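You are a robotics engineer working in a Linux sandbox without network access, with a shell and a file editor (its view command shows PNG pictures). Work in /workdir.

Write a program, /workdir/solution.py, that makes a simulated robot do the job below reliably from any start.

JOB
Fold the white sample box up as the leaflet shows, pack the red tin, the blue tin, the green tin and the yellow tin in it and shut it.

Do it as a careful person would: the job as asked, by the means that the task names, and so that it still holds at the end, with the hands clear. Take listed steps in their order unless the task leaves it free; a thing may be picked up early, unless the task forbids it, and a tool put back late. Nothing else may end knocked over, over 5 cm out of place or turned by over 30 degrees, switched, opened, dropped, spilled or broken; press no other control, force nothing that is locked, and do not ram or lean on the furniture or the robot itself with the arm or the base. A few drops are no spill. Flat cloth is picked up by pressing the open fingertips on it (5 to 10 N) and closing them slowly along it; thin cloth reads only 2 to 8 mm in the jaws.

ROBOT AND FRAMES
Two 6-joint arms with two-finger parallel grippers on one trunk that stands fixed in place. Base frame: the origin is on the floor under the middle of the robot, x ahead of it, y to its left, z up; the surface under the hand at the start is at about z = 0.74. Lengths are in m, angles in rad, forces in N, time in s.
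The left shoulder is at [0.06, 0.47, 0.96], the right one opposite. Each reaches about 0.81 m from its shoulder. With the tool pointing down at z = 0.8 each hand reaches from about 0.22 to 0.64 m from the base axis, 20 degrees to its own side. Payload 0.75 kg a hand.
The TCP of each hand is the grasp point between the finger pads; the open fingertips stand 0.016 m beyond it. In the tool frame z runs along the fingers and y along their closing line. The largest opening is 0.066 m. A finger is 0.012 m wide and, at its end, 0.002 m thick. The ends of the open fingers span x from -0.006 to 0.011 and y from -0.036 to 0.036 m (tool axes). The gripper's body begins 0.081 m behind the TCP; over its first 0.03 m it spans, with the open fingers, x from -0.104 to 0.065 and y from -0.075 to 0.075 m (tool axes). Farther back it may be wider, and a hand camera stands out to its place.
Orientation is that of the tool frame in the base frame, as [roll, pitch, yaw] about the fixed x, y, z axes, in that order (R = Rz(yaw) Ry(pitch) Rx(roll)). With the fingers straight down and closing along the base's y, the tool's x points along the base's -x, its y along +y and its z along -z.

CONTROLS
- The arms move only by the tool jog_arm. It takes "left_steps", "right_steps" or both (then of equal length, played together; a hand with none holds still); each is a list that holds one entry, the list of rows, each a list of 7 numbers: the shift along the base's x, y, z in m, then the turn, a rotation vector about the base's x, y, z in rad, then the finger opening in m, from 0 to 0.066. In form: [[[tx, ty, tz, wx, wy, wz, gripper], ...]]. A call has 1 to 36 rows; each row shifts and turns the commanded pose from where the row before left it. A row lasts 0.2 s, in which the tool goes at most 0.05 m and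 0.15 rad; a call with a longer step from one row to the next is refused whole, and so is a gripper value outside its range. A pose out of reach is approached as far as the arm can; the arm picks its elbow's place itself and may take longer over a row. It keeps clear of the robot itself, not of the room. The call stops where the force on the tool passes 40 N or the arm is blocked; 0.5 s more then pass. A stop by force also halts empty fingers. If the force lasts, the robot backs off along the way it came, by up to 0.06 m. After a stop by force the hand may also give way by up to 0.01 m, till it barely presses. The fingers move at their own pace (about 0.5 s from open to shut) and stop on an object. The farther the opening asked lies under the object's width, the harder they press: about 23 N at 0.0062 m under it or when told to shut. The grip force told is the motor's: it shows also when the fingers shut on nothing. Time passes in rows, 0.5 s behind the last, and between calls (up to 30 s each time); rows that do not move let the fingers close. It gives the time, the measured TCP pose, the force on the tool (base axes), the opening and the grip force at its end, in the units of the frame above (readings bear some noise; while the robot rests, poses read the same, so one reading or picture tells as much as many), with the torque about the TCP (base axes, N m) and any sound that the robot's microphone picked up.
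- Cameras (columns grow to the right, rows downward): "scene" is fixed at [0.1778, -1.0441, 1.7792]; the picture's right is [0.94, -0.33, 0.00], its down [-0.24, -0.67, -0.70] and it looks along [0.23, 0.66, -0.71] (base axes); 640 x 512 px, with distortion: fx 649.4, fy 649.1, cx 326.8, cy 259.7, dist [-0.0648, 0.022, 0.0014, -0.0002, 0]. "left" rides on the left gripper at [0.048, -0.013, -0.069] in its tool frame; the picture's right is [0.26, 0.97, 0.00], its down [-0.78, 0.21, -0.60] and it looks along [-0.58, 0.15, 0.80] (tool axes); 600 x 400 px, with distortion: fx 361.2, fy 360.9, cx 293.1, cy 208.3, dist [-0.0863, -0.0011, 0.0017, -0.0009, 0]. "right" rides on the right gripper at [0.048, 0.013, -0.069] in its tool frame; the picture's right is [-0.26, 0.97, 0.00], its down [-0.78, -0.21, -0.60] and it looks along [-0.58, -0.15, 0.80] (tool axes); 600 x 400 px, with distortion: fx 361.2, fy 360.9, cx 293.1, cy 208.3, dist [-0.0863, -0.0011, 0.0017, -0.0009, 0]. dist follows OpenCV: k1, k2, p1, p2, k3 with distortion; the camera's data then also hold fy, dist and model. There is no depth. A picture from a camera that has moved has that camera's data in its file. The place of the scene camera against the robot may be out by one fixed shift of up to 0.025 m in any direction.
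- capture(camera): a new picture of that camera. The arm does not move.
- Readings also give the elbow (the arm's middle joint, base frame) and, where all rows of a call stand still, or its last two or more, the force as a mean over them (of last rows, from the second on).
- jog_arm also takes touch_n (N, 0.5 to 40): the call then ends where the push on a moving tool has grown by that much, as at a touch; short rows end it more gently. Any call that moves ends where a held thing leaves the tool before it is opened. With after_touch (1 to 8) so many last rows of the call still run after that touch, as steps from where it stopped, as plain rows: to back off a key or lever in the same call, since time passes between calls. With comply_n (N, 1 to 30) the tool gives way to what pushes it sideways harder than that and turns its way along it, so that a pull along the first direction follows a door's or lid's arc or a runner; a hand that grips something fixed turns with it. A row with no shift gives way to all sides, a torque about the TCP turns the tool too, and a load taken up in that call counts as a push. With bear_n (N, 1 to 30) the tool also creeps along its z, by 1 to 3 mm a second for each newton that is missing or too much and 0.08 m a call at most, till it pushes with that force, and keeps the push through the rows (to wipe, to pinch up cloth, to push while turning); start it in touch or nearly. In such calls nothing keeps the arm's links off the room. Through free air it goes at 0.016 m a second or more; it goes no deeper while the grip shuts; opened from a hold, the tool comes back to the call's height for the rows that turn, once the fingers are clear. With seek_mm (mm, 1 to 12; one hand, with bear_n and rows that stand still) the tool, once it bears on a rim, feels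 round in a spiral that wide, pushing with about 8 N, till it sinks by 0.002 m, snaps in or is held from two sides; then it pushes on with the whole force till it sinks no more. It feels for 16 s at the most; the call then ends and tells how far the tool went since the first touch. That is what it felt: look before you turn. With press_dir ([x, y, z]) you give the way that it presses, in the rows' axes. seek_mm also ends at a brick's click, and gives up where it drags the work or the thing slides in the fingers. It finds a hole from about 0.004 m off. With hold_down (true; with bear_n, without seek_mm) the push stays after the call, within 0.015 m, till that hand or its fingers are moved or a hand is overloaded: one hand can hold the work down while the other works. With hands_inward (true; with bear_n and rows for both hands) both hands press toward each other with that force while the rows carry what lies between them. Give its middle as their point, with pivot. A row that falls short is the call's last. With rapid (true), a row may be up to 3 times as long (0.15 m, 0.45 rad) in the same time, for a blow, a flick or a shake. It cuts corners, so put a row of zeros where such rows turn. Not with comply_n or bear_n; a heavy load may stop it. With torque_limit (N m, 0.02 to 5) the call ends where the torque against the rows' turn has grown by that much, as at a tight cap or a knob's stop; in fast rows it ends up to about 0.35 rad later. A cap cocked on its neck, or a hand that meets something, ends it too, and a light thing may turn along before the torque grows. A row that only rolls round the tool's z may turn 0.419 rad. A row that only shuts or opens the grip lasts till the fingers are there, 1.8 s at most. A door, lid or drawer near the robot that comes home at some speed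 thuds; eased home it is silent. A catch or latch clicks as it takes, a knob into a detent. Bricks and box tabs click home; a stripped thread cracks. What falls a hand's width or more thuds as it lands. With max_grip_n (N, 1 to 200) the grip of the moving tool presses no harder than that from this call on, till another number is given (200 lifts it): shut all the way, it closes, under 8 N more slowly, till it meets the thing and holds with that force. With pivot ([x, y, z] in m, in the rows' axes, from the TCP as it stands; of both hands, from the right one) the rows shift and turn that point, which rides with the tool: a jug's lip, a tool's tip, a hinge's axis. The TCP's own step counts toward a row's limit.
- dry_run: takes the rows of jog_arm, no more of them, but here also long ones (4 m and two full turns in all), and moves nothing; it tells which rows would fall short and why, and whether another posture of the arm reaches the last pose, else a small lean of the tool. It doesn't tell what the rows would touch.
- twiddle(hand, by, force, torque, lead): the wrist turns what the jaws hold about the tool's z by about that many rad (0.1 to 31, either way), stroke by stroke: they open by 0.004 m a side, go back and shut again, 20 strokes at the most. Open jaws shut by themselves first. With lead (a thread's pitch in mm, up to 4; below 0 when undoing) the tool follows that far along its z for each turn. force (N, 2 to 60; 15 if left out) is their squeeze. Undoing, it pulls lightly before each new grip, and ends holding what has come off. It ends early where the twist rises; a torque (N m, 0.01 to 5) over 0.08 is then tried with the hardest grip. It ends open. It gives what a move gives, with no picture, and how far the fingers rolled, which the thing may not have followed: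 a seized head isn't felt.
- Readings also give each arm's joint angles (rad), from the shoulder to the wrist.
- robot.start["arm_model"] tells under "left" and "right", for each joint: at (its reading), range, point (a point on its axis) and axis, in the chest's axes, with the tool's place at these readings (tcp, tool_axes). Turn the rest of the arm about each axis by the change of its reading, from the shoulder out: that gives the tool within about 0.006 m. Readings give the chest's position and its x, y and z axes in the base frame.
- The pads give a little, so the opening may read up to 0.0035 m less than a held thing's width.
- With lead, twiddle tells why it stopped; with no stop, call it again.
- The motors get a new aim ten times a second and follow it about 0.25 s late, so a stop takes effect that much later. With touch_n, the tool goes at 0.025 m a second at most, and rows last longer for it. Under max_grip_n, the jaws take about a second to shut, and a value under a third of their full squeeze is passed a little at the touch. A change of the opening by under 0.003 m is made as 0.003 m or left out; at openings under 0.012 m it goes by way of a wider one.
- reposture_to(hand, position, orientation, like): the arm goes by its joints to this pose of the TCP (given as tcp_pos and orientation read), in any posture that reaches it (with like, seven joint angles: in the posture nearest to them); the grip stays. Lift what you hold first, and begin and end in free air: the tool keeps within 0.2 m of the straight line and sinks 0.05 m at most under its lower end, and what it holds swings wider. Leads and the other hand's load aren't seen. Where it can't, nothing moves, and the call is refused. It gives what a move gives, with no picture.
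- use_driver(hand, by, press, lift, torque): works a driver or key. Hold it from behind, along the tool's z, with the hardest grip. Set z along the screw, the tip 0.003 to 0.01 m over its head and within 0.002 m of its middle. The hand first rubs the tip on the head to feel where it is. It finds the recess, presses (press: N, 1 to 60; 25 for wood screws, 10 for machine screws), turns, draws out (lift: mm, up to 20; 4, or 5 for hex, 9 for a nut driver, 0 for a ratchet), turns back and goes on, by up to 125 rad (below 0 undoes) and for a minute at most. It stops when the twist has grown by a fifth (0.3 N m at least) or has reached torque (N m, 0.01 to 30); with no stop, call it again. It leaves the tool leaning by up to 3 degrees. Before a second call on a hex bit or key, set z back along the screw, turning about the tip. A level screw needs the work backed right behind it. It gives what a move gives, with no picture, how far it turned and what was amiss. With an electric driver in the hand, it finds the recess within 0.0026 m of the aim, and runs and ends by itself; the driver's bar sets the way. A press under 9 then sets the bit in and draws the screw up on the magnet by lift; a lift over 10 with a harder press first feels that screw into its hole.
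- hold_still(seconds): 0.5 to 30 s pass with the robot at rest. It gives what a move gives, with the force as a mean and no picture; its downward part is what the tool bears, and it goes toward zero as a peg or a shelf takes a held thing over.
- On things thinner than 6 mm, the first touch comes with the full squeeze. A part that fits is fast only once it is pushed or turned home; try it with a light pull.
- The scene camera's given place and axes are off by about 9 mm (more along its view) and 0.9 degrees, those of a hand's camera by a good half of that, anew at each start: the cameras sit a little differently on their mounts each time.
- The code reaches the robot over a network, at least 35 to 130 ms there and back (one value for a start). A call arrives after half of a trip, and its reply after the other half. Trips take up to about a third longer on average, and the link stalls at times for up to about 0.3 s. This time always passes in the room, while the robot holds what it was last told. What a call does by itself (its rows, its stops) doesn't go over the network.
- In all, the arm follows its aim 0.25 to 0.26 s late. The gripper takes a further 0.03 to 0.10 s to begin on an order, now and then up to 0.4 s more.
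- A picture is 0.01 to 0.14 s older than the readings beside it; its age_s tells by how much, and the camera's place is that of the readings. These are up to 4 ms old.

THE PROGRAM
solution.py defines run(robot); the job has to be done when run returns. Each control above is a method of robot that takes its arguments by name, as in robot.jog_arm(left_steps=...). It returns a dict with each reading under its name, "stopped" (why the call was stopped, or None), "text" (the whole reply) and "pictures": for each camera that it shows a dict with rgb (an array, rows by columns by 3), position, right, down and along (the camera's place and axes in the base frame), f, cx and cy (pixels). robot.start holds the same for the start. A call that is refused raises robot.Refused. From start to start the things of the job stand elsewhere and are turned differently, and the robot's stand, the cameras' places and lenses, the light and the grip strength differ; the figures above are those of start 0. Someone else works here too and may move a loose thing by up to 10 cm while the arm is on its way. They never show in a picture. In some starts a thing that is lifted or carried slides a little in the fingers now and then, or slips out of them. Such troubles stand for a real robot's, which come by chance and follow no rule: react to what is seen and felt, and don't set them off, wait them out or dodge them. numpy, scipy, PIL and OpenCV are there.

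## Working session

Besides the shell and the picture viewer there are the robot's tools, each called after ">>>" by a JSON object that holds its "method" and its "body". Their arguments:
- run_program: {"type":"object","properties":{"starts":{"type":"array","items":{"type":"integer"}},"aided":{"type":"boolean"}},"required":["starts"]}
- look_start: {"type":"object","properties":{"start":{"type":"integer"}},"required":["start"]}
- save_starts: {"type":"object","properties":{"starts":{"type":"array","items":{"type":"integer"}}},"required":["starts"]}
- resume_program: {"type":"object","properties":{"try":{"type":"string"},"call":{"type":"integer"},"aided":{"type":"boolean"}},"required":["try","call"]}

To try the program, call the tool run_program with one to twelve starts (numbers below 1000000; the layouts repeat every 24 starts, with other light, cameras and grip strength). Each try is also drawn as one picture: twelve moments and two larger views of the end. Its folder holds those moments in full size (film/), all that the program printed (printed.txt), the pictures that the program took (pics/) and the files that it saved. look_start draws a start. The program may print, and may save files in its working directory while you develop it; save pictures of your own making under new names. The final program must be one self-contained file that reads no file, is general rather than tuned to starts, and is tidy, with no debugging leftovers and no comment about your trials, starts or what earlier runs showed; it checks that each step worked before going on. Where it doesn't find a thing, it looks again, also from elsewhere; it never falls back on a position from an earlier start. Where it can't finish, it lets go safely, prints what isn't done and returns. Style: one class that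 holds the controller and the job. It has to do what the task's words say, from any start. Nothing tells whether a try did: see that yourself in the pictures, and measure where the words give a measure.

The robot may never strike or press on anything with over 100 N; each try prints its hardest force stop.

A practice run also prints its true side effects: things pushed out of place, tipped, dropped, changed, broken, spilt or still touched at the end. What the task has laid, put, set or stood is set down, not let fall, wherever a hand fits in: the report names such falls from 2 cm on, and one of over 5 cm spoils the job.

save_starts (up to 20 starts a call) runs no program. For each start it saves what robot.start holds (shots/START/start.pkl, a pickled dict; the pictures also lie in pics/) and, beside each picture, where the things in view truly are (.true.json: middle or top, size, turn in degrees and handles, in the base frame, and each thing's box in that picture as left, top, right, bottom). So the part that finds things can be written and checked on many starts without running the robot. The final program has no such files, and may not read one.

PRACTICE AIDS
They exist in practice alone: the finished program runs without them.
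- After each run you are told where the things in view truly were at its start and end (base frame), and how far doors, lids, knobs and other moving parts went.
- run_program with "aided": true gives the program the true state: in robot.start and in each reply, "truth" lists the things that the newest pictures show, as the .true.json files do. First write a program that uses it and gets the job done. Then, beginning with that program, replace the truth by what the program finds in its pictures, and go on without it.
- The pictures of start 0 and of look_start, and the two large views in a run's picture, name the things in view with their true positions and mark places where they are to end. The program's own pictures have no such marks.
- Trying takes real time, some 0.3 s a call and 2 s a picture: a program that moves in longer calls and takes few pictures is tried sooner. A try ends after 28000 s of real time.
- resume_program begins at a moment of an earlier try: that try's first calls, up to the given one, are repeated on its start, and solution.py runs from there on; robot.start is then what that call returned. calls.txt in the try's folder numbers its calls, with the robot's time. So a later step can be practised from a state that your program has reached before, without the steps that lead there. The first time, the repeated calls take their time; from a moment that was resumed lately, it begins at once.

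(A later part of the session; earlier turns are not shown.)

View /workdir/v/m0.png

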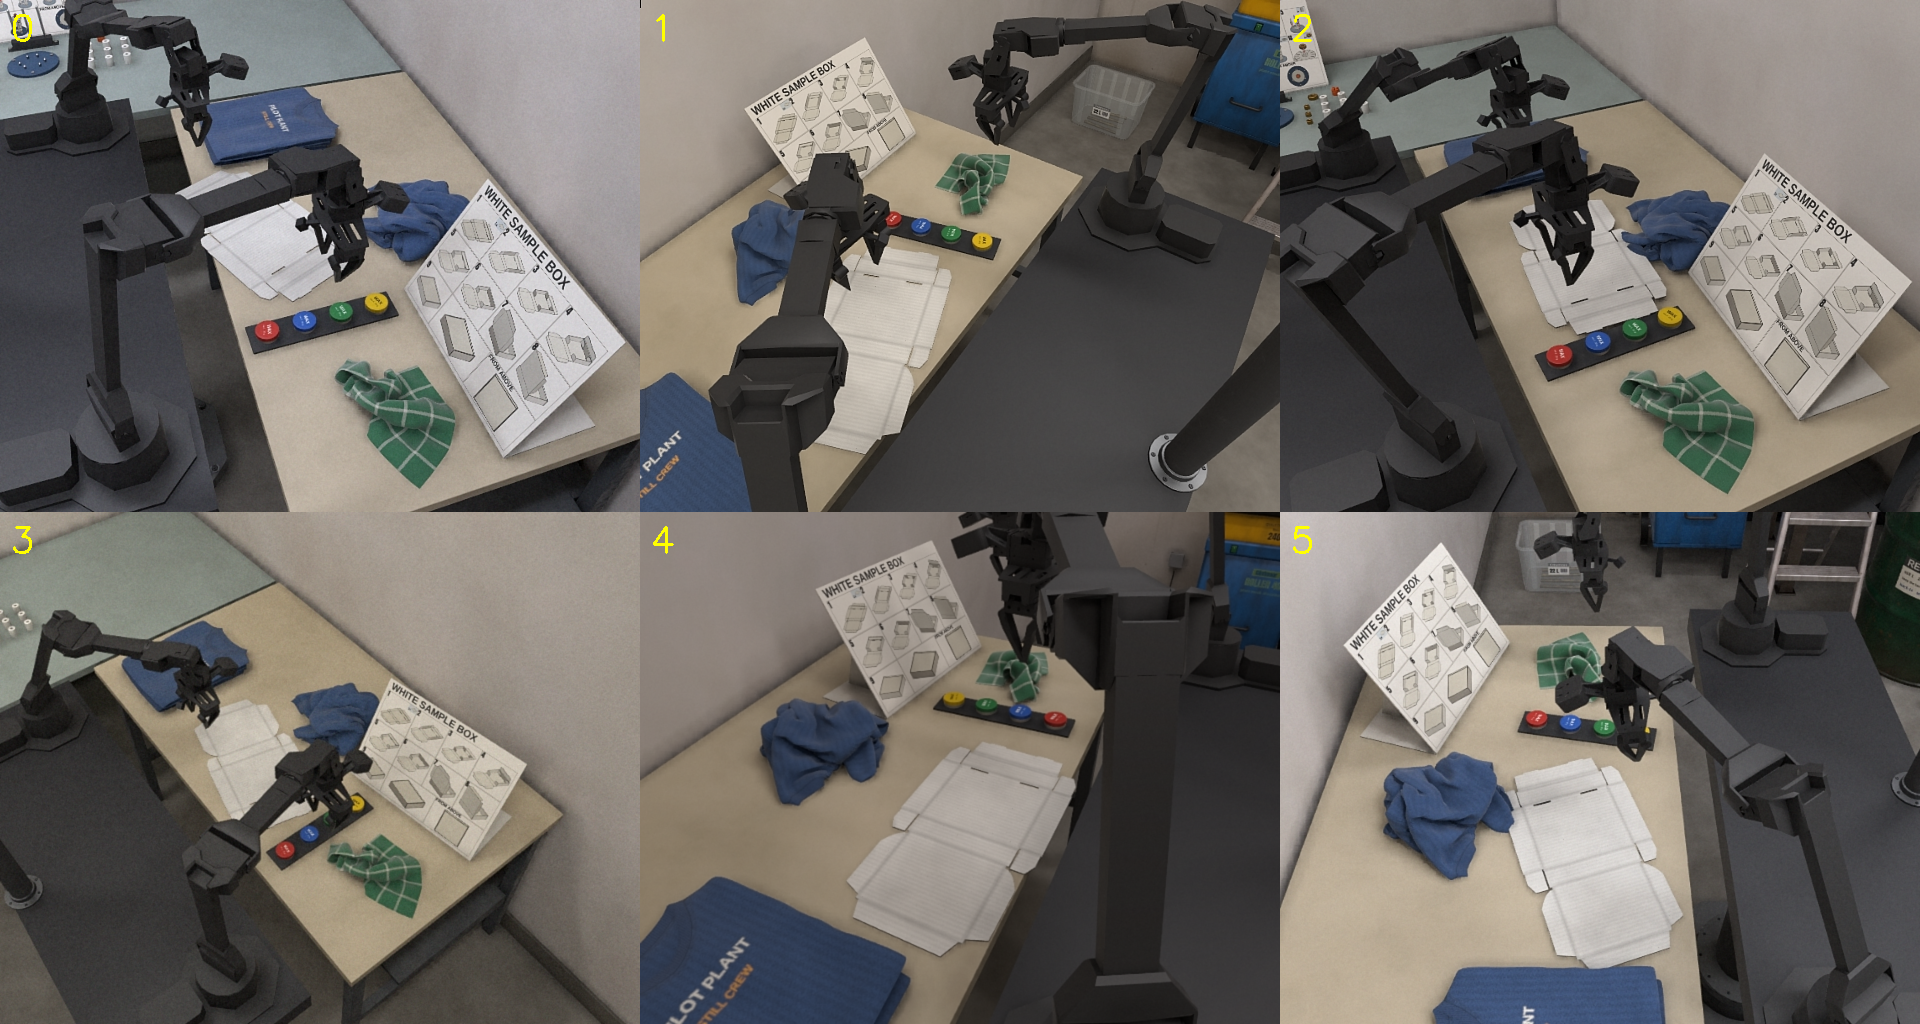

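View /workdir/v/m1.png

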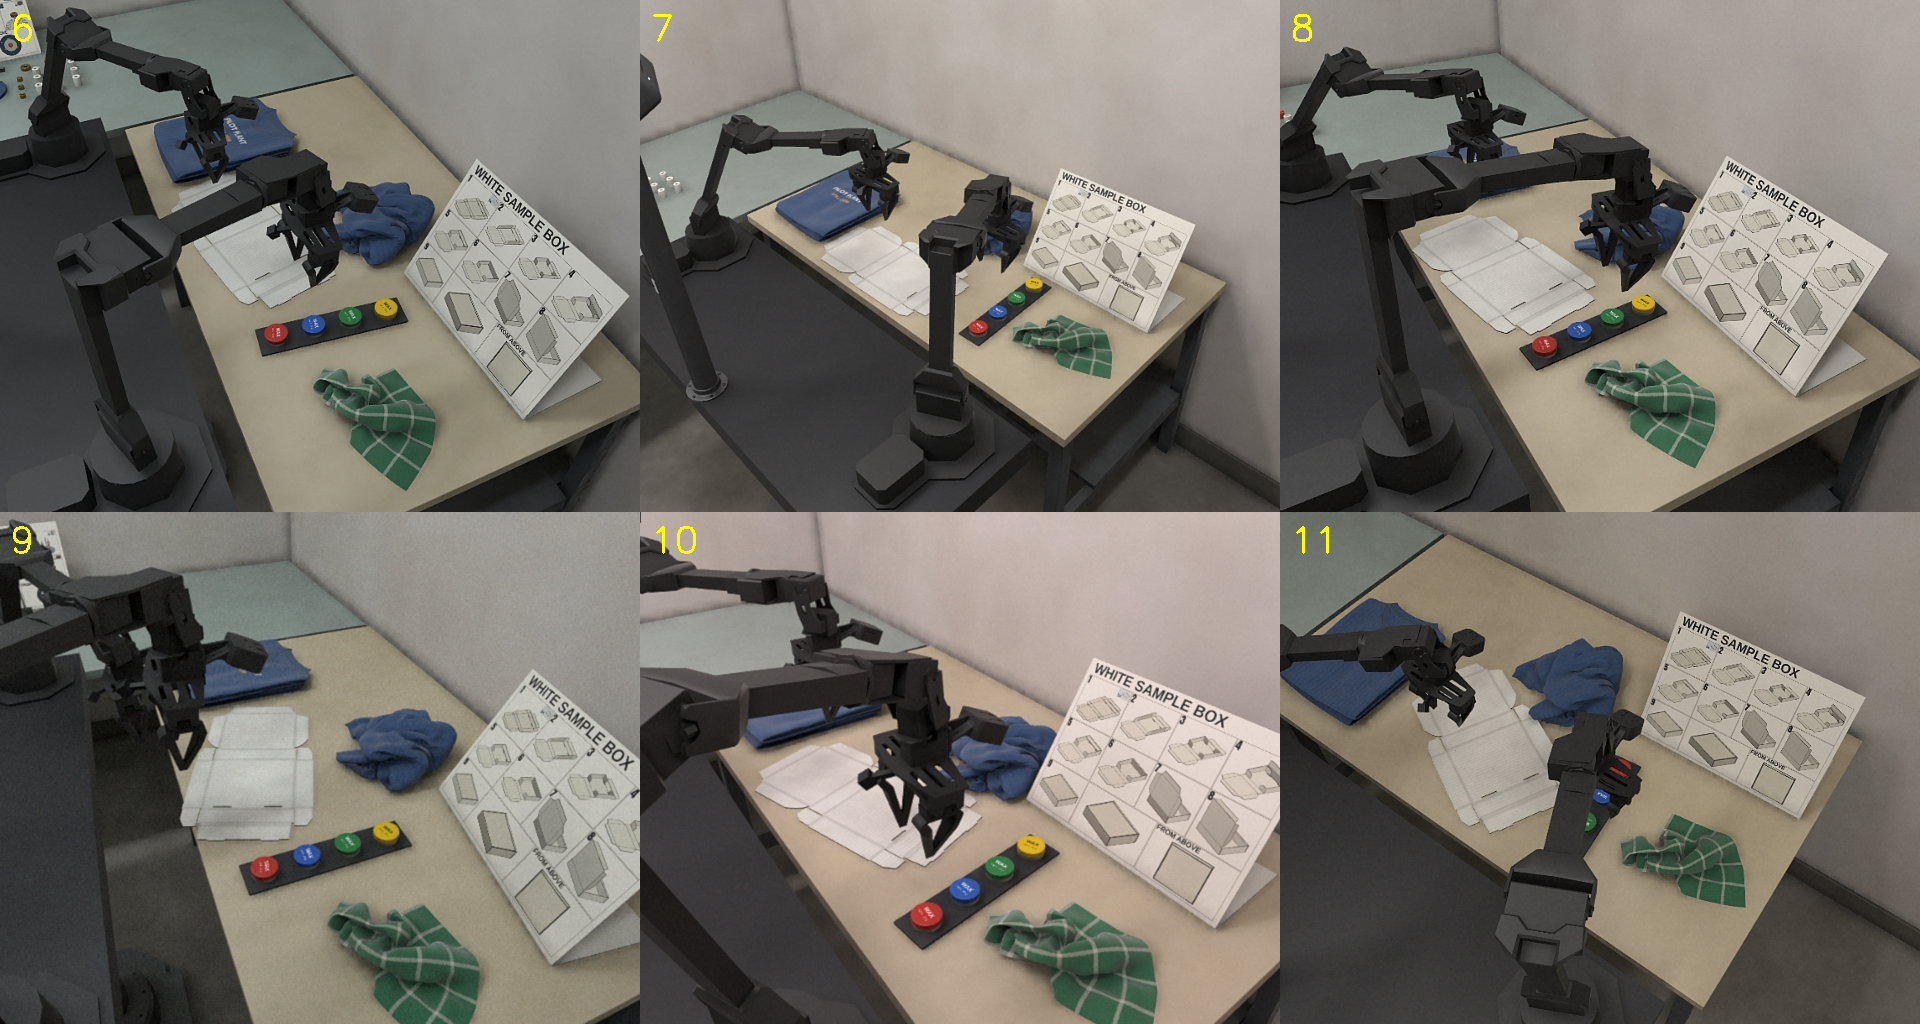

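View /workdir/v/m2.png

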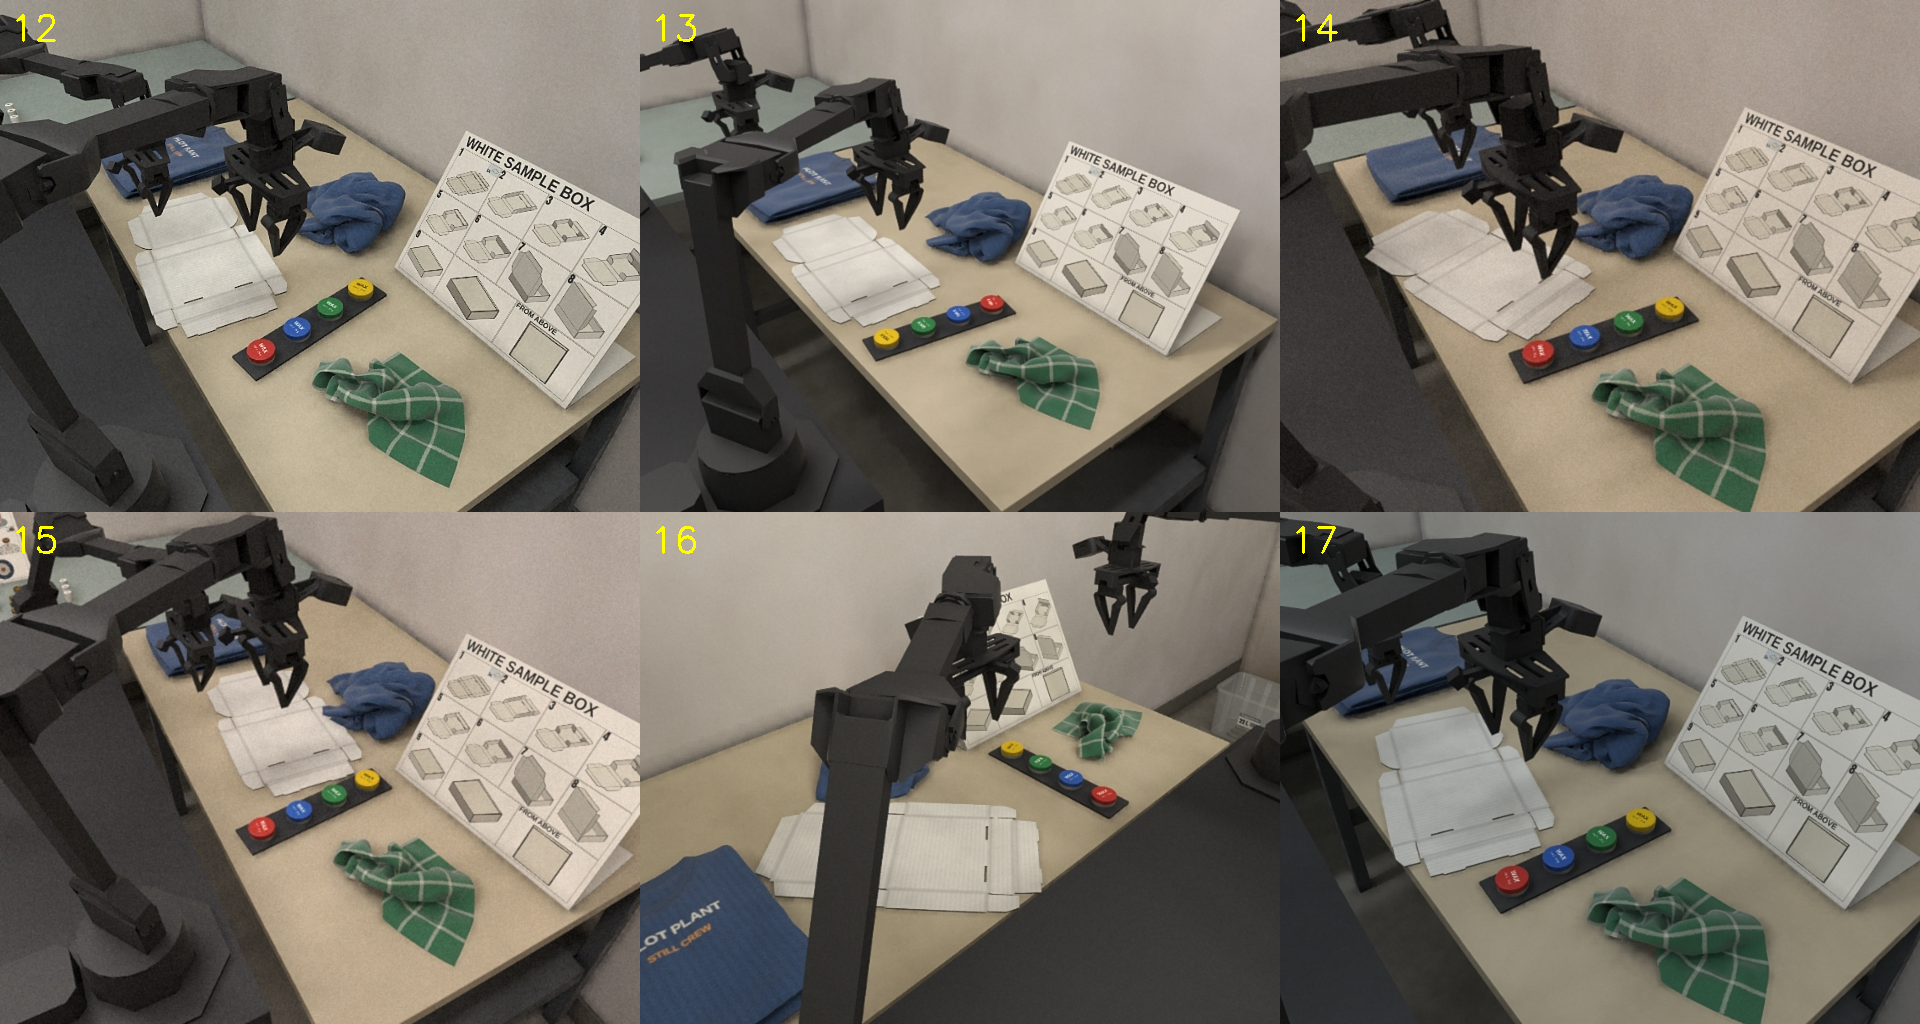

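View /workdir/v/m3.png

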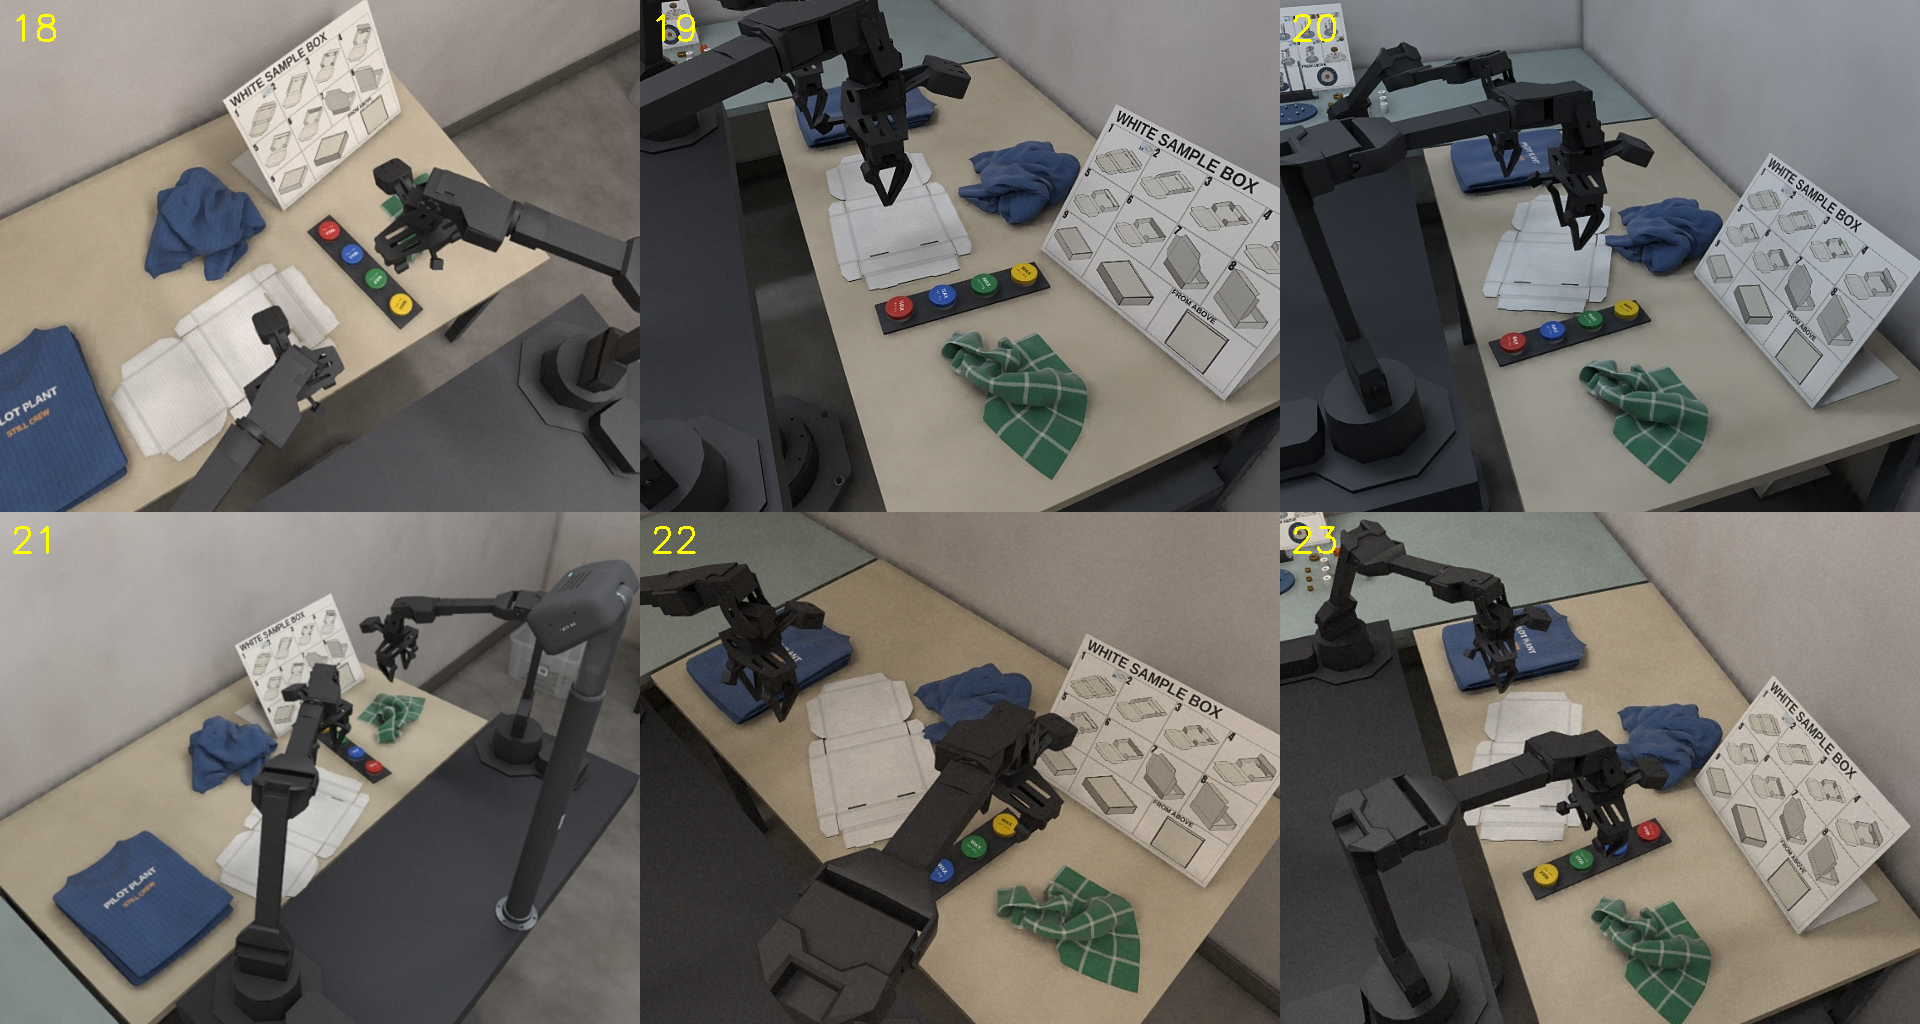

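```bash
cd /workdir; python3 -c "
import numpy as np, json, collections
P=collections.defaultdict(list)
for s in range(24):
    T={}
    for c in ['scene','left','right']:
        for t in json.load(open(f'shots/{s}/pics/000_{c}.true.json'))['things']: T[t['name']]=t
    b=T['white sample box']; a=np.radians(b['yaw']); R=np.array([[np.cos(a),-np.sin(a),0],[np.sin(a),np.cos(a),0],[0,0,1]]); c=np.array(b['centre'])
    nows={n[17:]:t['now'] for n,t in T.items() if 'moves' in t and abs(t['now'])>0}
    print(s,nows,b['tilt'],b['foot_top_z'])
    for n,t in T.items():
        if 'moves' in t:
            P[n].append(np.r_[R.T@(np.array(t['centre'])-c),R.T@(np.array(t['pivot'])-c),R.T@np.array(t['axis'])/1000,R.T@(np.array(t.get('handles',[c])[0])-c),np.array(t['shut_open'])/1000])
np.set_printoptions(suppress=True,linewidth=200,precision=1)
for n,v in P.items(): print(n[17:].ljust(16),len(v),np.mean(v,0)*1000)
"
cat > solution.py <<'E'
import numpy as np, pickle, json
from scipy.spatial.transform import Rotation as Ro
def run(robot):
    s=robot.start
    print(json.dumps(s['truth']))
    T={t['name']:t for t in s['truth']}
    cmd={h:(np.array(s[h+'_tcp_pos']),Ro.from_euler('xyz',s[h+'_orientation'])) for h in('left','right')}
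    def go(h,p,R,g=0.066):
        p0,R0=cmd[h]; d=np.array(p)-p0; w=(R*R0.inv()).as_rotvec()
        n=int(max(np.linalg.norm(d)/0.03,np.linalg.norm(w)/0.12))+1
        r=robot.jog_arm(**{h+'_steps':[[list(d/n)+list(w/n)+[g]]*n]})
        cmd[h]=(np.array(p),R)
        print(r['text']); print(r.keys(), r['pictures'].keys())
        return r
    down=Ro.from_euler('xyz',[np.pi,0,np.pi])
    r=go('right',[0.50,-0.40,0.98],Ro.from_rotvec([0,0,0.18])*Ro.from_rotvec([0,-0.5,0])*down)
    r=robot.capture(camera='right'); print(r['text'])
    r=go('right',[0.62,-0.33,0.95],Ro.from_rotvec([0,0,0.18])*Ro.from_rotvec([0,-0.8,0])*down)
    robot.capture(camera='right')
    r=go('right',[0.62,-0.49,0.95],Ro.from_rotvec([0,0,0.18])*Ro.from_rotvec([0,-0.8,0])*down)
    robot.capture(camera='right')
    r=go('right',[0.45,-0.35,1.0],down)
    r=go('left',[0.40,0.1,0.98],Ro.from_rotvec([0,0,-0.9])*Ro.from_rotvec([0,0.4,0])*down)
    robot.capture(camera='left')
    r=go('left',[0.45,-0.02,0.83],Ro.from_rotvec([0,0,-1.15])*Ro.from_rotvec([0,0.0,0])*down)
    robot.capture(camera='left')
    r=go('left',[0.45,-0.02,0.83],Ro.from_rotvec([0,0,-1.15])*Ro.from_rotvec([0,0.0,0])*down,0)
    robot.capture(camera='left')
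    robot.capture(camera='scene')
E
```

```text
0 {} 0 [0.74, 0.743]
1 {} 0 [0.74, 0.743]
2 {'back wall': -0.6, 'left lid wing': 0.1, 'left front ear': 0.6, 'front wall': 0.8, 'wall top': 0.4} 2 [0.741, 0.75]
3 {} 0 [0.74, 0.743]
4 {} 0 [0.74, 0.743]
5 {'left back ear': 0.2, 'back wall': 0.1, 'left lid wing': 0.1, 'lid': 0.2, 'front wall': -0.1} 0 [0.74, 0.745]
6 {} 0 [0.74, 0.743]
7 {} 0 [0.74, 0.743]
8 {} 0 [0.74, 0.743]
9 {} 0 [0.74, 0.743]
10 {} 0 [0.74, 0.743]
11 {'left side': 0.2, 'left front ear': 0.5, 'front wall': 0.1, 'back wall': -0.4, 'right side': 0.6} 0 [0.74, 0.744]
12 {} 0 [0.74, 0.743]
13 {} 0 [0.74, 0.743]
14 {} 0 [0.74, 0.743]
15 {'left front ear': 0.1, 'back wall': -0.1, 'lid': -0.1} 0 [0.74, 0.745]
16 {'left front ear': 0.1, 'back wall': 0.1} 0 [0.74, 0.744]
17 {} 0 [0.74, 0.743]
18 {} 0 [0.74, 0.743]
19 {} 0 [0.74, 0.743]
20 {'left side': 0.1, 'left front ear': 0.1, 'back wall': -0.2} 0 [0.74, 0.744]
21 {} 0 [0.74, 0.743]
22 {'left front ear': 0.4, 'left side': 0.1, 'front wall': 0.1, 'back wall': -1.2} 1 [0.741, 0.749]
23 {} 0 [0.74, 0.743]
left back ear    24 [-110.8  100.4   -0.2 -111.7   78.2   -0.2    1.     0.     0.  -102.8  116.7   -0.2   90.     0. ]
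left side        24 [-111.2   -0.2   -0.3  -91.6   -0.1   -0.3   -0.     1.     0.     0.     0.     0.    90.     0. ]
back wall        24 [  0.  101.3   0.    0.   81.5   0.    1.    0.    0.    0.    0.    0.   90.    0. ]
inner wall       16 [   0.3 -146.6   -0.2    0.4 -127.4   -0.2   -1.    -0.    -0.     0.3 -157.7   -0.2   90.     0. ]
left lid wing    17 [-101.6  199.7   -0.3  -87.   197.1   -0.2   -0.     1.    -0.  -109.9  208.    -0.3   90.     0. ]
left front ear   23 [-110.9 -102.6   -0.3 -111.7  -78.3   -0.3   -1.    -0.    -0.  -102.5 -120.6   -0.3   90.     0. ]
wall top         19 [  -0.  -124.3   -0.1   -0.  -120.5   -0.1   -1.    -0.    -0.     0.     0.     0.    90.     0. ]
lid              13 [  0.3 197.3  -0.2   0.2 120.5   0.    1.   -0.    0.    0.    0.    0.   90.    0. ]
right back ear   6 [110.9 100.2   0.  111.7  77.9   0.    1.   -0.    0.  106.9 116.4   0.   90.    0. ]
right side       11 [111.   -0.3   0.3  91.4  -0.1   0.2  -0.   -1.    0.    0.    0.    0.   90.    0. ]
right lid wing   1 [102.5 200.2   0.   88.3 197.3   0.   -0.   -1.    0.  110.8 207.6   0.   90.    0. ]
front wall       23 [   0.  -101.3   -0.1   -0.   -81.6   -0.1   -1.    -0.    -0.     0.     0.     0.    90.     0. ]
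right front ear  4 [ 110.7 -102.7    0.3  111.7  -78.5    0.3   -1.    -0.    -0.   106.6 -120.7    0.    90.     0. ]
```

>>> {"method": "run_program", "body": {"starts": [0], "aided": true}}

```text
start 0: the program ran to its end; ended at 13 s after 14 calls; force stops 0; side effects: none; picture: runs/003_start0/film.png
truly, at the start (base frame, m): white sample box middle [0.427, 0.019, 0.741], turned 24.0 degrees; red tin middle [0.343, -0.239, 0.754], turned -101.0 degrees; white sample box inside top [0.426, 0.021, 0.743], turned 24.0 degrees; blue tin middle [0.421, -0.238, 0.754], turned -92.0 degrees; green tin middle [0.499, -0.237, 0.754], turned -83.0 degrees; yellow tin middle [0.577, -0.236, 0.754], turned -74.0 degrees; tin carrier middle [0.46, -0.237, 0.743], turned -89.0 degrees; green cloth middle [0.51, -0.464, 0.758], its own corners [[0.488, -0.356, 0.741], [0.493, -0.473, 0.745], [0.501, -0.629, 0.741], [0.6, -0.395, 0.741]], 38% lying open; white sample box left back ear middle [0.285, 0.065, 0.741], turned to 0.0 degrees (shut 90.0, open 0.0); white sample box left side middle [0.326, -0.026, 0.741], turned to 0.0 degrees (shut 90.0, open 0.0); white sample box back wall middle [0.385, 0.112, 0.741], turned to -0.0 degrees (shut 90.0, open 0.0); white sample box inner wall middle [0.487, -0.114, 0.741], turned to -0.0 degrees (shut 90.0, open 0.0); white sample box left lid wing middle [0.252, 0.16, 0.741], turned to 0.0 degrees (shut 90.0, open 0.0); white sample box left front ear middle [0.368, -0.12, 0.741], turned to 0.0 degrees (shut 90.0, open 0.0); white sample box wall top middle [0.478, -0.094, 0.741], turned to -0.0 degrees (shut 90.0, open 0.0); leaflet middle [0.753, -0.414, 0.873], turned -89.0 degrees
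truly, at the end (base frame, m): white sample box middle [0.427, 0.019, 0.741], turned 24.0 degrees; red tin middle [0.343, -0.239, 0.754], turned -101.0 degrees; white sample box inside top [0.426, 0.021, 0.743], turned 24.0 degrees; blue tin middle [0.421, -0.238, 0.754], turned -92.0 degrees; green tin middle [0.499, -0.237, 0.754], turned -83.0 degrees; yellow tin middle [0.577, -0.236, 0.754], turned -74.0 degrees; white sample box front wall middle [0.469, -0.073, 0.741], turned to -0.0 degrees (shut 90.0, open 0.0); white sample box left side middle [0.326, -0.026, 0.741], turned to 0.0 degrees (shut 90.0, open 0.0); white sample box wall top middle [0.478, -0.094, 0.741], turned to -0.0 degrees (shut 90.0, open 0.0); white sample box left front ear middle [0.368, -0.12, 0.741], turned to 0.0 degrees (shut 90.0, open 0.0); white sample box inner wall middle [0.487, -0.114, 0.741], turned to -0.0 degrees (shut 90.0, open 0.0); white sample box back wall middle [0.385, 0.112, 0.741], turned to -0.0 degrees (shut 90.0, open 0.0); white sample box right side middle [0.528, 0.065, 0.741], turned to 0.0 degrees (shut 90.0, open 0.0); white sample box right front ear middle [0.57, -0.028, 0.741], turned to -0.0 degrees (shut 90.0, open 0.0); white sample box left back ear middle [0.285, 0.065, 0.741], turned to 0.0 degrees (shut 90.0, open 0.0); tin carrier middle [0.46, -0.237, 0.743], turned -89.0 degrees
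truly, parts that move: white sample box left back ear turns from 90 (shut) to 0 (open) degrees: 0 at the start, 0 to 0 on the way, 0 at the end; white sample box left side turns from 90 (shut) to 0 (open) degrees: 0 at the start, 0 to 0 on the way, 0 at the end; white sample box back wall turns from 90 (shut) to 0 (open) degrees: -0 at the start, -0 to -0 on the way, -0 at the end; white sample box inner wall turns from 90 (shut) to 0 (open) degrees: -0 at the start, -0 to -0 on the way, -0 at the end; white sample box left lid wing turns from 90 (shut) to 0 (open) degrees: 0 at the start, 0 to 0 on the way, 0 at the end; white sample box left front ear turns from 90 (shut) to 0 (open) degrees: 0 at the start, 0 to 0 on the way, 0 at the end; white sample box wall top turns from 90 (shut) to 0 (open) degrees: -0 at the start, -0 to -0 on the way, -0 at the end; white sample box lid turns from 90 (shut) to 0 (open) degrees: -0 at the start, -0 to -0 on the way, -0 at the end
 arm can: row 7 (row 7: joint 2 at its end (1 is at the shoulder); short by 0.019 m and 0.035 rad)
right_tcp_pos: [0.45, -0.3523, 0.9933]
right_orientation: [-3.138, -0.014, -3.142]
right_wrist_force: [-0.6, -0.7, -5.4]
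right_wrist_torque: [0.0, -0.24, 0.06]
right_grip_width: 0.0659
right_gripper_force: 0.2
right_joint angles: [0.293, 0.187, 0.0, 1.553, 0.002, 1.415, 0.29]
right_elbow: [0.1701, -0.437, 1.2439]
left joints allow a turn about the tool's z of: [2.967, -2.967]
chest position: [0.0001, 0.0, 0.9598]
chest axes: [[1.0, 0.0, 0.0], [0.0, 1.0, 0.0], [0.0, 0.0, 1.0]]
dict_keys(['stopped', 'text', 'time_s', 'left_tcp_pos', 'left_orientation', 'left_wrist_force', 'left_wrist_torque', 'left_grip_width', 'left_gripper_force', 'left_joint angles', 'left_elbow', 'left hand out of reach, approached as far as the arm can', 'right_tcp_pos', 'right_orientation', 'right_wrist_force', 'right_wrist_torque', 'right_grip_width', 'right_gripper_force', 'right_joint angles', 'right_elbow', "left joints allow a turn about the tool's z of", 'chest position', 'chest axes', 'truth', 'pictures']) dict_keys([])
time_s: 12.9
left_tcp_pos: [0.4179, -0.0142, 0.864]
left_orientation: [-3.077, 0.028, 2.203]
left_wrist_force: [-3.6, 4.9, 3.6]
left_mean force: [-3.98, 5.38, 3.19]
left_wrist_torque: [0.0, -0.03, 0.0]
left_grip_width: 0.0
left_gripper_force: 17.9
left_joint angles: [0.913, 1.189, 0.0, 0.227, 0.065, 1.702, -0.019]
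left_elbow: [0.2439, 0.2319, 1.0168]
right_tcp_pos: [0.4501, -0.3522, 0.9936]
right_orientation: [-3.138, -0.012, -3.139]
right_wrist_force: [0.0, -0.1, -5.0]
right_mean force: [0.15, -0.33, -4.85]
right_wrist_torque: [-0.03, -0.29, 0.03]
right_grip_width: 0.0659
right_gripper_force: 0.1
right_joint angles: [0.293, 0.187, 0.0, 1.552, 0.002, 1.415, 0.291]
right_elbow: [0.1691, -0.4372, 1.244]
left joints allow a turn about the tool's z of: [2.967, -2.967]
chest position: [0.0001, 0.0, 0.9598]
chest axes: [[1.0, 0.0, 0.0], [0.0, 1.0, 0.0], [0.0, 0.0, 1.0]]
dict_keys(['stopped', 'text', 'time_s', 'left_tcp_pos', 'left_orientation', 'left_wrist_force', 'left_mean force', 'left_wrist_torque', 'left_grip_width', 'left_gripper_force', 'left_joint angles', 'left_elbow', 'right_tcp_pos', 'right_orientation', 'right_wrist_force', 'right_mean force', 'right_wrist_torque', 'right_grip_width', 'right_gripper_force', 'right_joint angles', 'right_elbow', "left joints allow a turn about the tool's z of", 'chest position', 'chest axes', 'truth', 'pictures']) dict_keys([])
```

```bash
cd /workdir; ls -R runs/003_start0; cat runs/003_start0/calls.txt | cut -c1-200; grep -E "out of reach|tcp_pos" runs/003_start0/printed.txt | cut -c1-250| head -40
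```

```text
runs/003_start0:
calls.txt
film
film.png
pics
printed.txt
solution.py

runs/003_start0/film:
00_0s.png
01_0s.png
02_5s.png
03_5s.png
04_5s.png
05_12s.png
06_12s.png
07_13s.png
08_13s.png
09_13s.png
10_13s.png
11_13s.png

runs/003_start0/pics:
000_left.json
000_left.png
000_right.json
000_right.png
000_scene.json
000_scene.png
002_right.json
002_right.png
004_right.json
004_right.png
007_right.json
007_right.png
010_left.json
010_left.png
013_left.json
013_left.png
015_left.json
015_left.png
016_scene.json
016_scene.png
1 1.6 s jog_arm
2 1.6 s capture
3 3.2 s jog_arm
4 3.3 s capture
5 5.0 s jog_arm
6 5.1 s capture
7 7.3 s jog_arm
8 9.4 s jog_arm
9 9.5 s capture
10 11.7 s jog_arm
11 11.7 s capture
12 12.9 s jog_arm
13 13.0 s capture
14 13.0 s capture
left_tcp_pos: [0.2877, 0.0387, 1.0684]
right_tcp_pos: [0.5023, -0.4, 0.9732]
dict_keys(['stopped', 'text', 'time_s', 'left_tcp_pos', 'left_orientation', 'left_wrist_force', 'left_wrist_torque', 'left_grip_width', 'left_gripper_force', 'left_joint angles', 'left_elbow', 'right_tcp_pos', 'right_orientation', 'right_wrist_force'
left_tcp_pos: [0.2877, 0.0388, 1.0683]
right_tcp_pos: [0.6154, -0.3329, 0.9485]
dict_keys(['stopped', 'text', 'time_s', 'left_tcp_pos', 'left_orientation', 'left_wrist_force', 'left_wrist_torque', 'left_grip_width', 'left_gripper_force', 'left_joint angles', 'left_elbow', 'right_tcp_pos', 'right_orientation', 'right_wrist_force'
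left_tcp_pos: [0.2877, 0.0388, 1.0683]
right_tcp_pos: [0.6177, -0.4896, 0.933]
dict_keys(['stopped', 'text', 'time_s', 'left_tcp_pos', 'left_orientation', 'left_wrist_force', 'left_wrist_torque', 'left_grip_width', 'left_gripper_force', 'left_joint angles', 'left_elbow', 'right_tcp_pos', 'right_orientation', 'right_wrist_force'
left_tcp_pos: [0.2877, 0.0389, 1.0683]
right_tcp_pos: [0.4501, -0.3537, 0.9906]
dict_keys(['stopped', 'text', 'time_s', 'left_tcp_pos', 'left_orientation', 'left_wrist_force', 'left_wrist_torque', 'left_grip_width', 'left_gripper_force', 'left_joint angles', 'left_elbow', 'right_tcp_pos', 'right_orientation', 'right_wrist_force'
left_tcp_pos: [0.3734, 0.0882, 1.0022]
left hand out of reach, approached as far as the arm can: row 8 (row 8: joint 5 at its end (1 is at the shoulder); short by 0.015 m and 0.105 rad)
right_tcp_pos: [0.4496, -0.3527, 0.9927]
dict_keys(['stopped', 'text', 'time_s', 'left_tcp_pos', 'left_orientation', 'left_wrist_force', 'left_wrist_torque', 'left_grip_width', 'left_gripper_force', 'left_joint angles', 'left_elbow', 'left hand out of reach, approached as far as the arm can
left_tcp_pos: [0.4186, -0.0133, 0.8645]
left hand out of reach, approached as far as the arm can: row 7 (row 7: joint 2 at its end (1 is at the shoulder); short by 0.019 m and 0.035 rad)
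right_tcp_pos: [0.45, -0.3523, 0.9933]
dict_keys(['stopped', 'text', 'time_s', 'left_tcp_pos', 'left_orientation', 'left_wrist_force', 'left_wrist_torque', 'left_grip_width', 'left_gripper_force', 'left_joint angles', 'left_elbow', 'left hand out of reach, approached as far as the arm can
left_tcp_pos: [0.4179, -0.0142, 0.864]
right_tcp_pos: [0.4501, -0.3522, 0.9936]
dict_keys(['stopped', 'text', 'time_s', 'left_tcp_pos', 'left_orientation', 'left_wrist_force', 'left_mean force', 'left_wrist_torque', 'left_grip_width', 'left_gripper_force', 'left_joint angles', 'left_elbow', 'right_tcp_pos', 'right_orientation', 
```

```bash
cd /workdir; python3 -c "
import cv2,numpy as np
d='runs/003_start0/pics/'
L=[cv2.imread(d+n+'.png')[::-1,::-1] for n in ['002_right','004_right','007_right','010_left','013_left','015_left']]
cv2.imwrite('v/a.png',np.vstack([np.hstack(L[:3]),np.hstack(L[3:])]))
"
```

```text
(no output)
```

View /workdir/v/a.png

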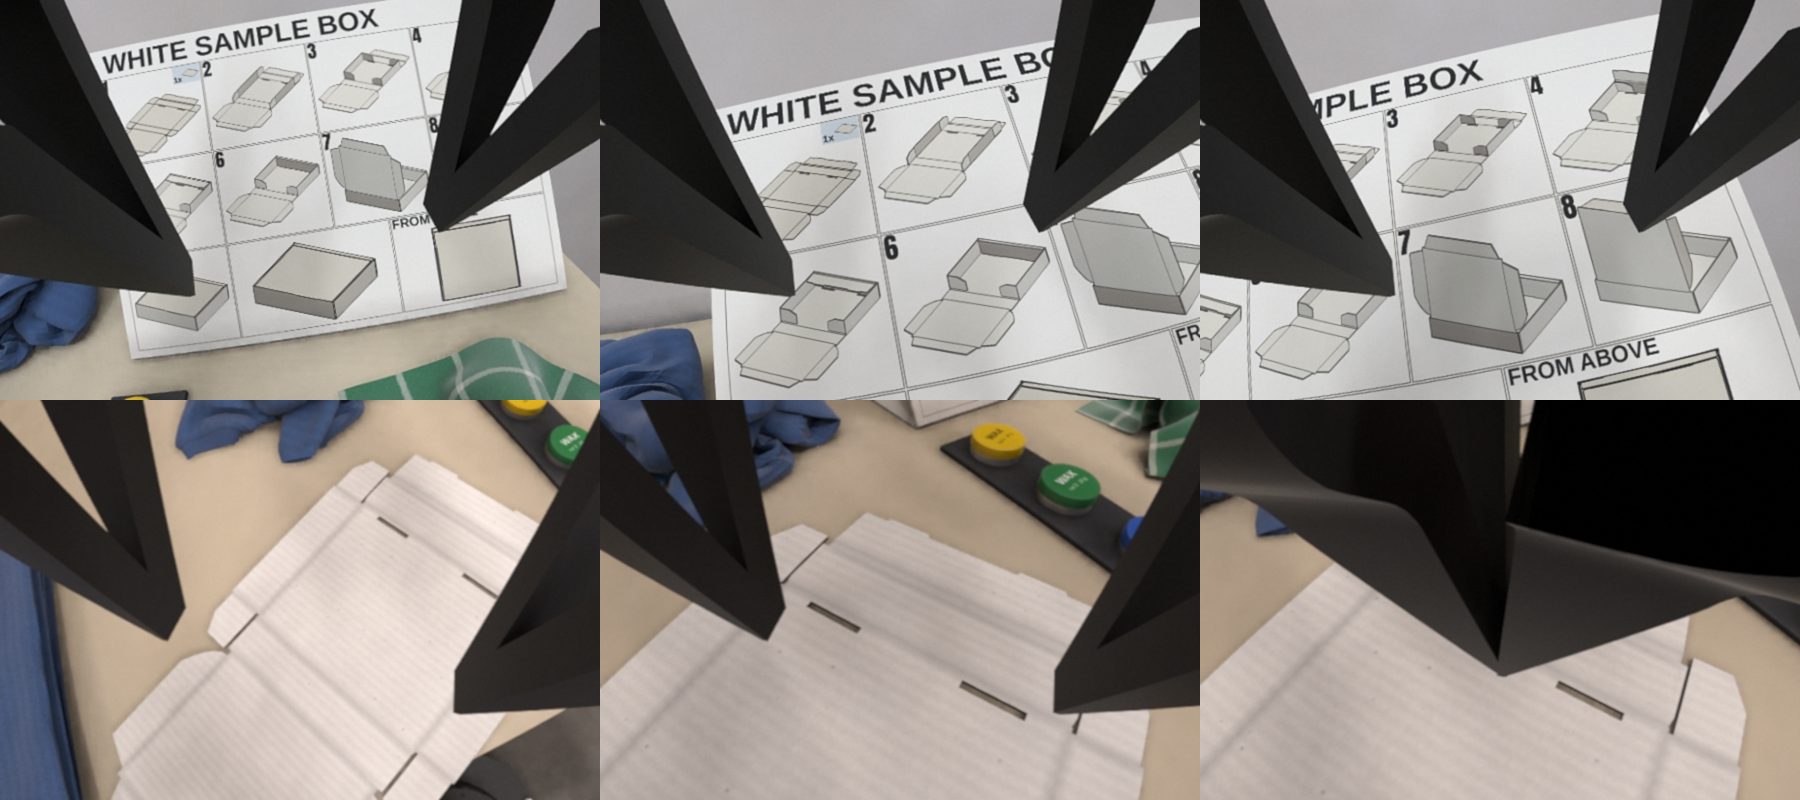

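View /workdir/runs/003_start0/film.png

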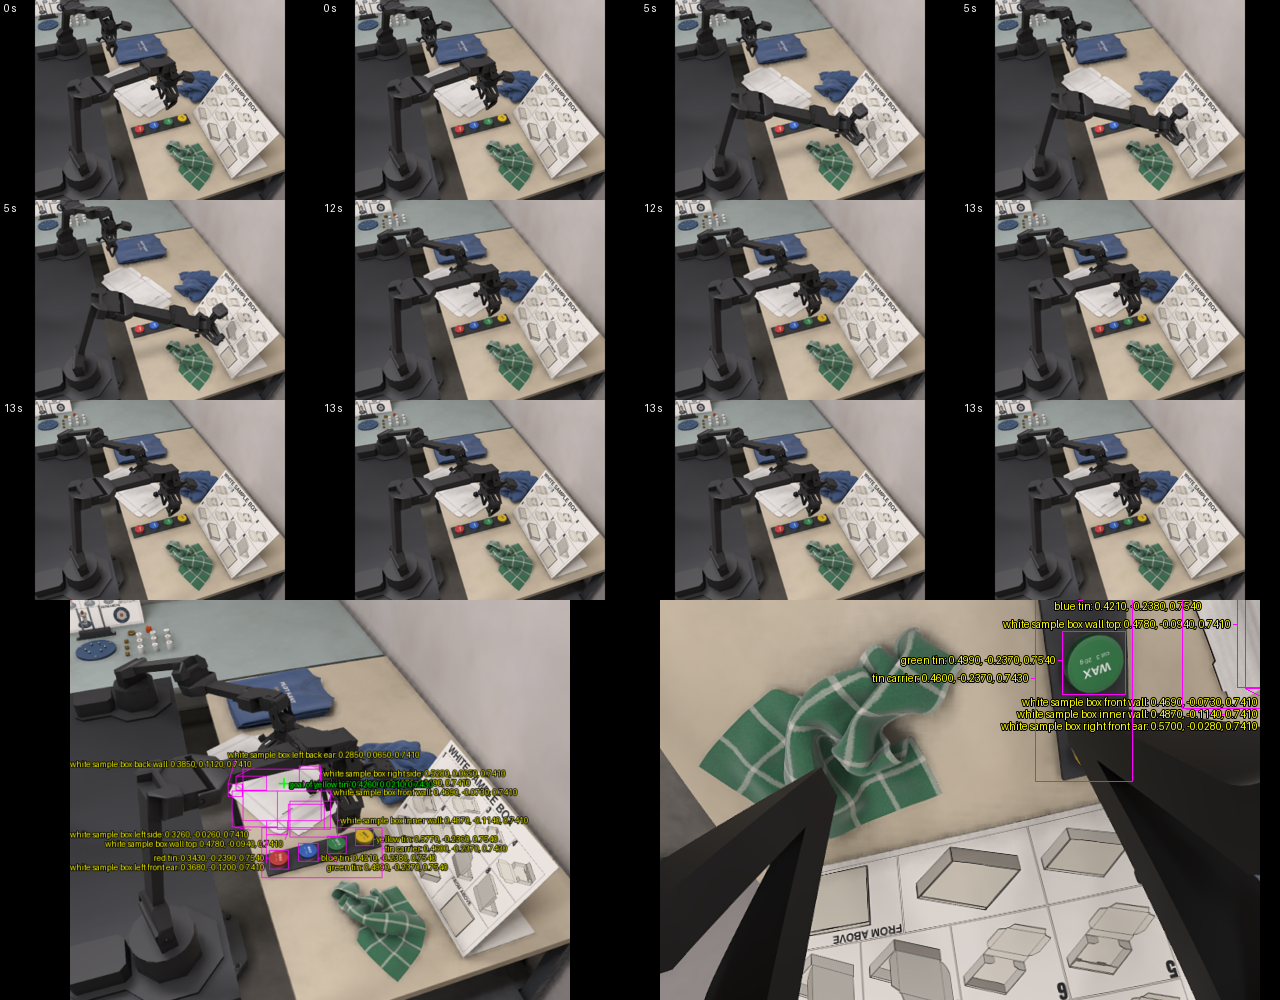

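```bash
cd /workdir; python3 -c "
import cv2,numpy as np
d='runs/003_start0/pics/'
L=[cv2.imread(d+n+'.png')[::-1,::-1] for n in ['002_right','004_right','007_right']]
def c(i,x,y,w=200,h=170): return cv2.resize(L[i][y:y+h,x:x+w],(560,476),interpolation=cv2.INTER_CUBIC)
cv2.imwrite('v/a.png',np.vstack([np.hstack([c(1,250,80),c(2,160,70),c(1,110,230)]),np.hstack([c(2,190,210),c(2,350,170),c(0,230,180)])]))
"; head -c 6000 runs/003_start0/printed.txt | head -1 | python3 -c "
import sys,json
for t in json.loads(sys.stdin.read()): print(t['name'], list(t.keys()))" | head -3
```

```text
white sample box ['name', 'centre', 'size', 'yaw', 'tilt', 'foot_top_z']
red tin ['name', 'centre', 'size', 'yaw', 'tilt', 'foot_top_z']
white sample box inside ['name', 'top', 'size', 'yaw']
```

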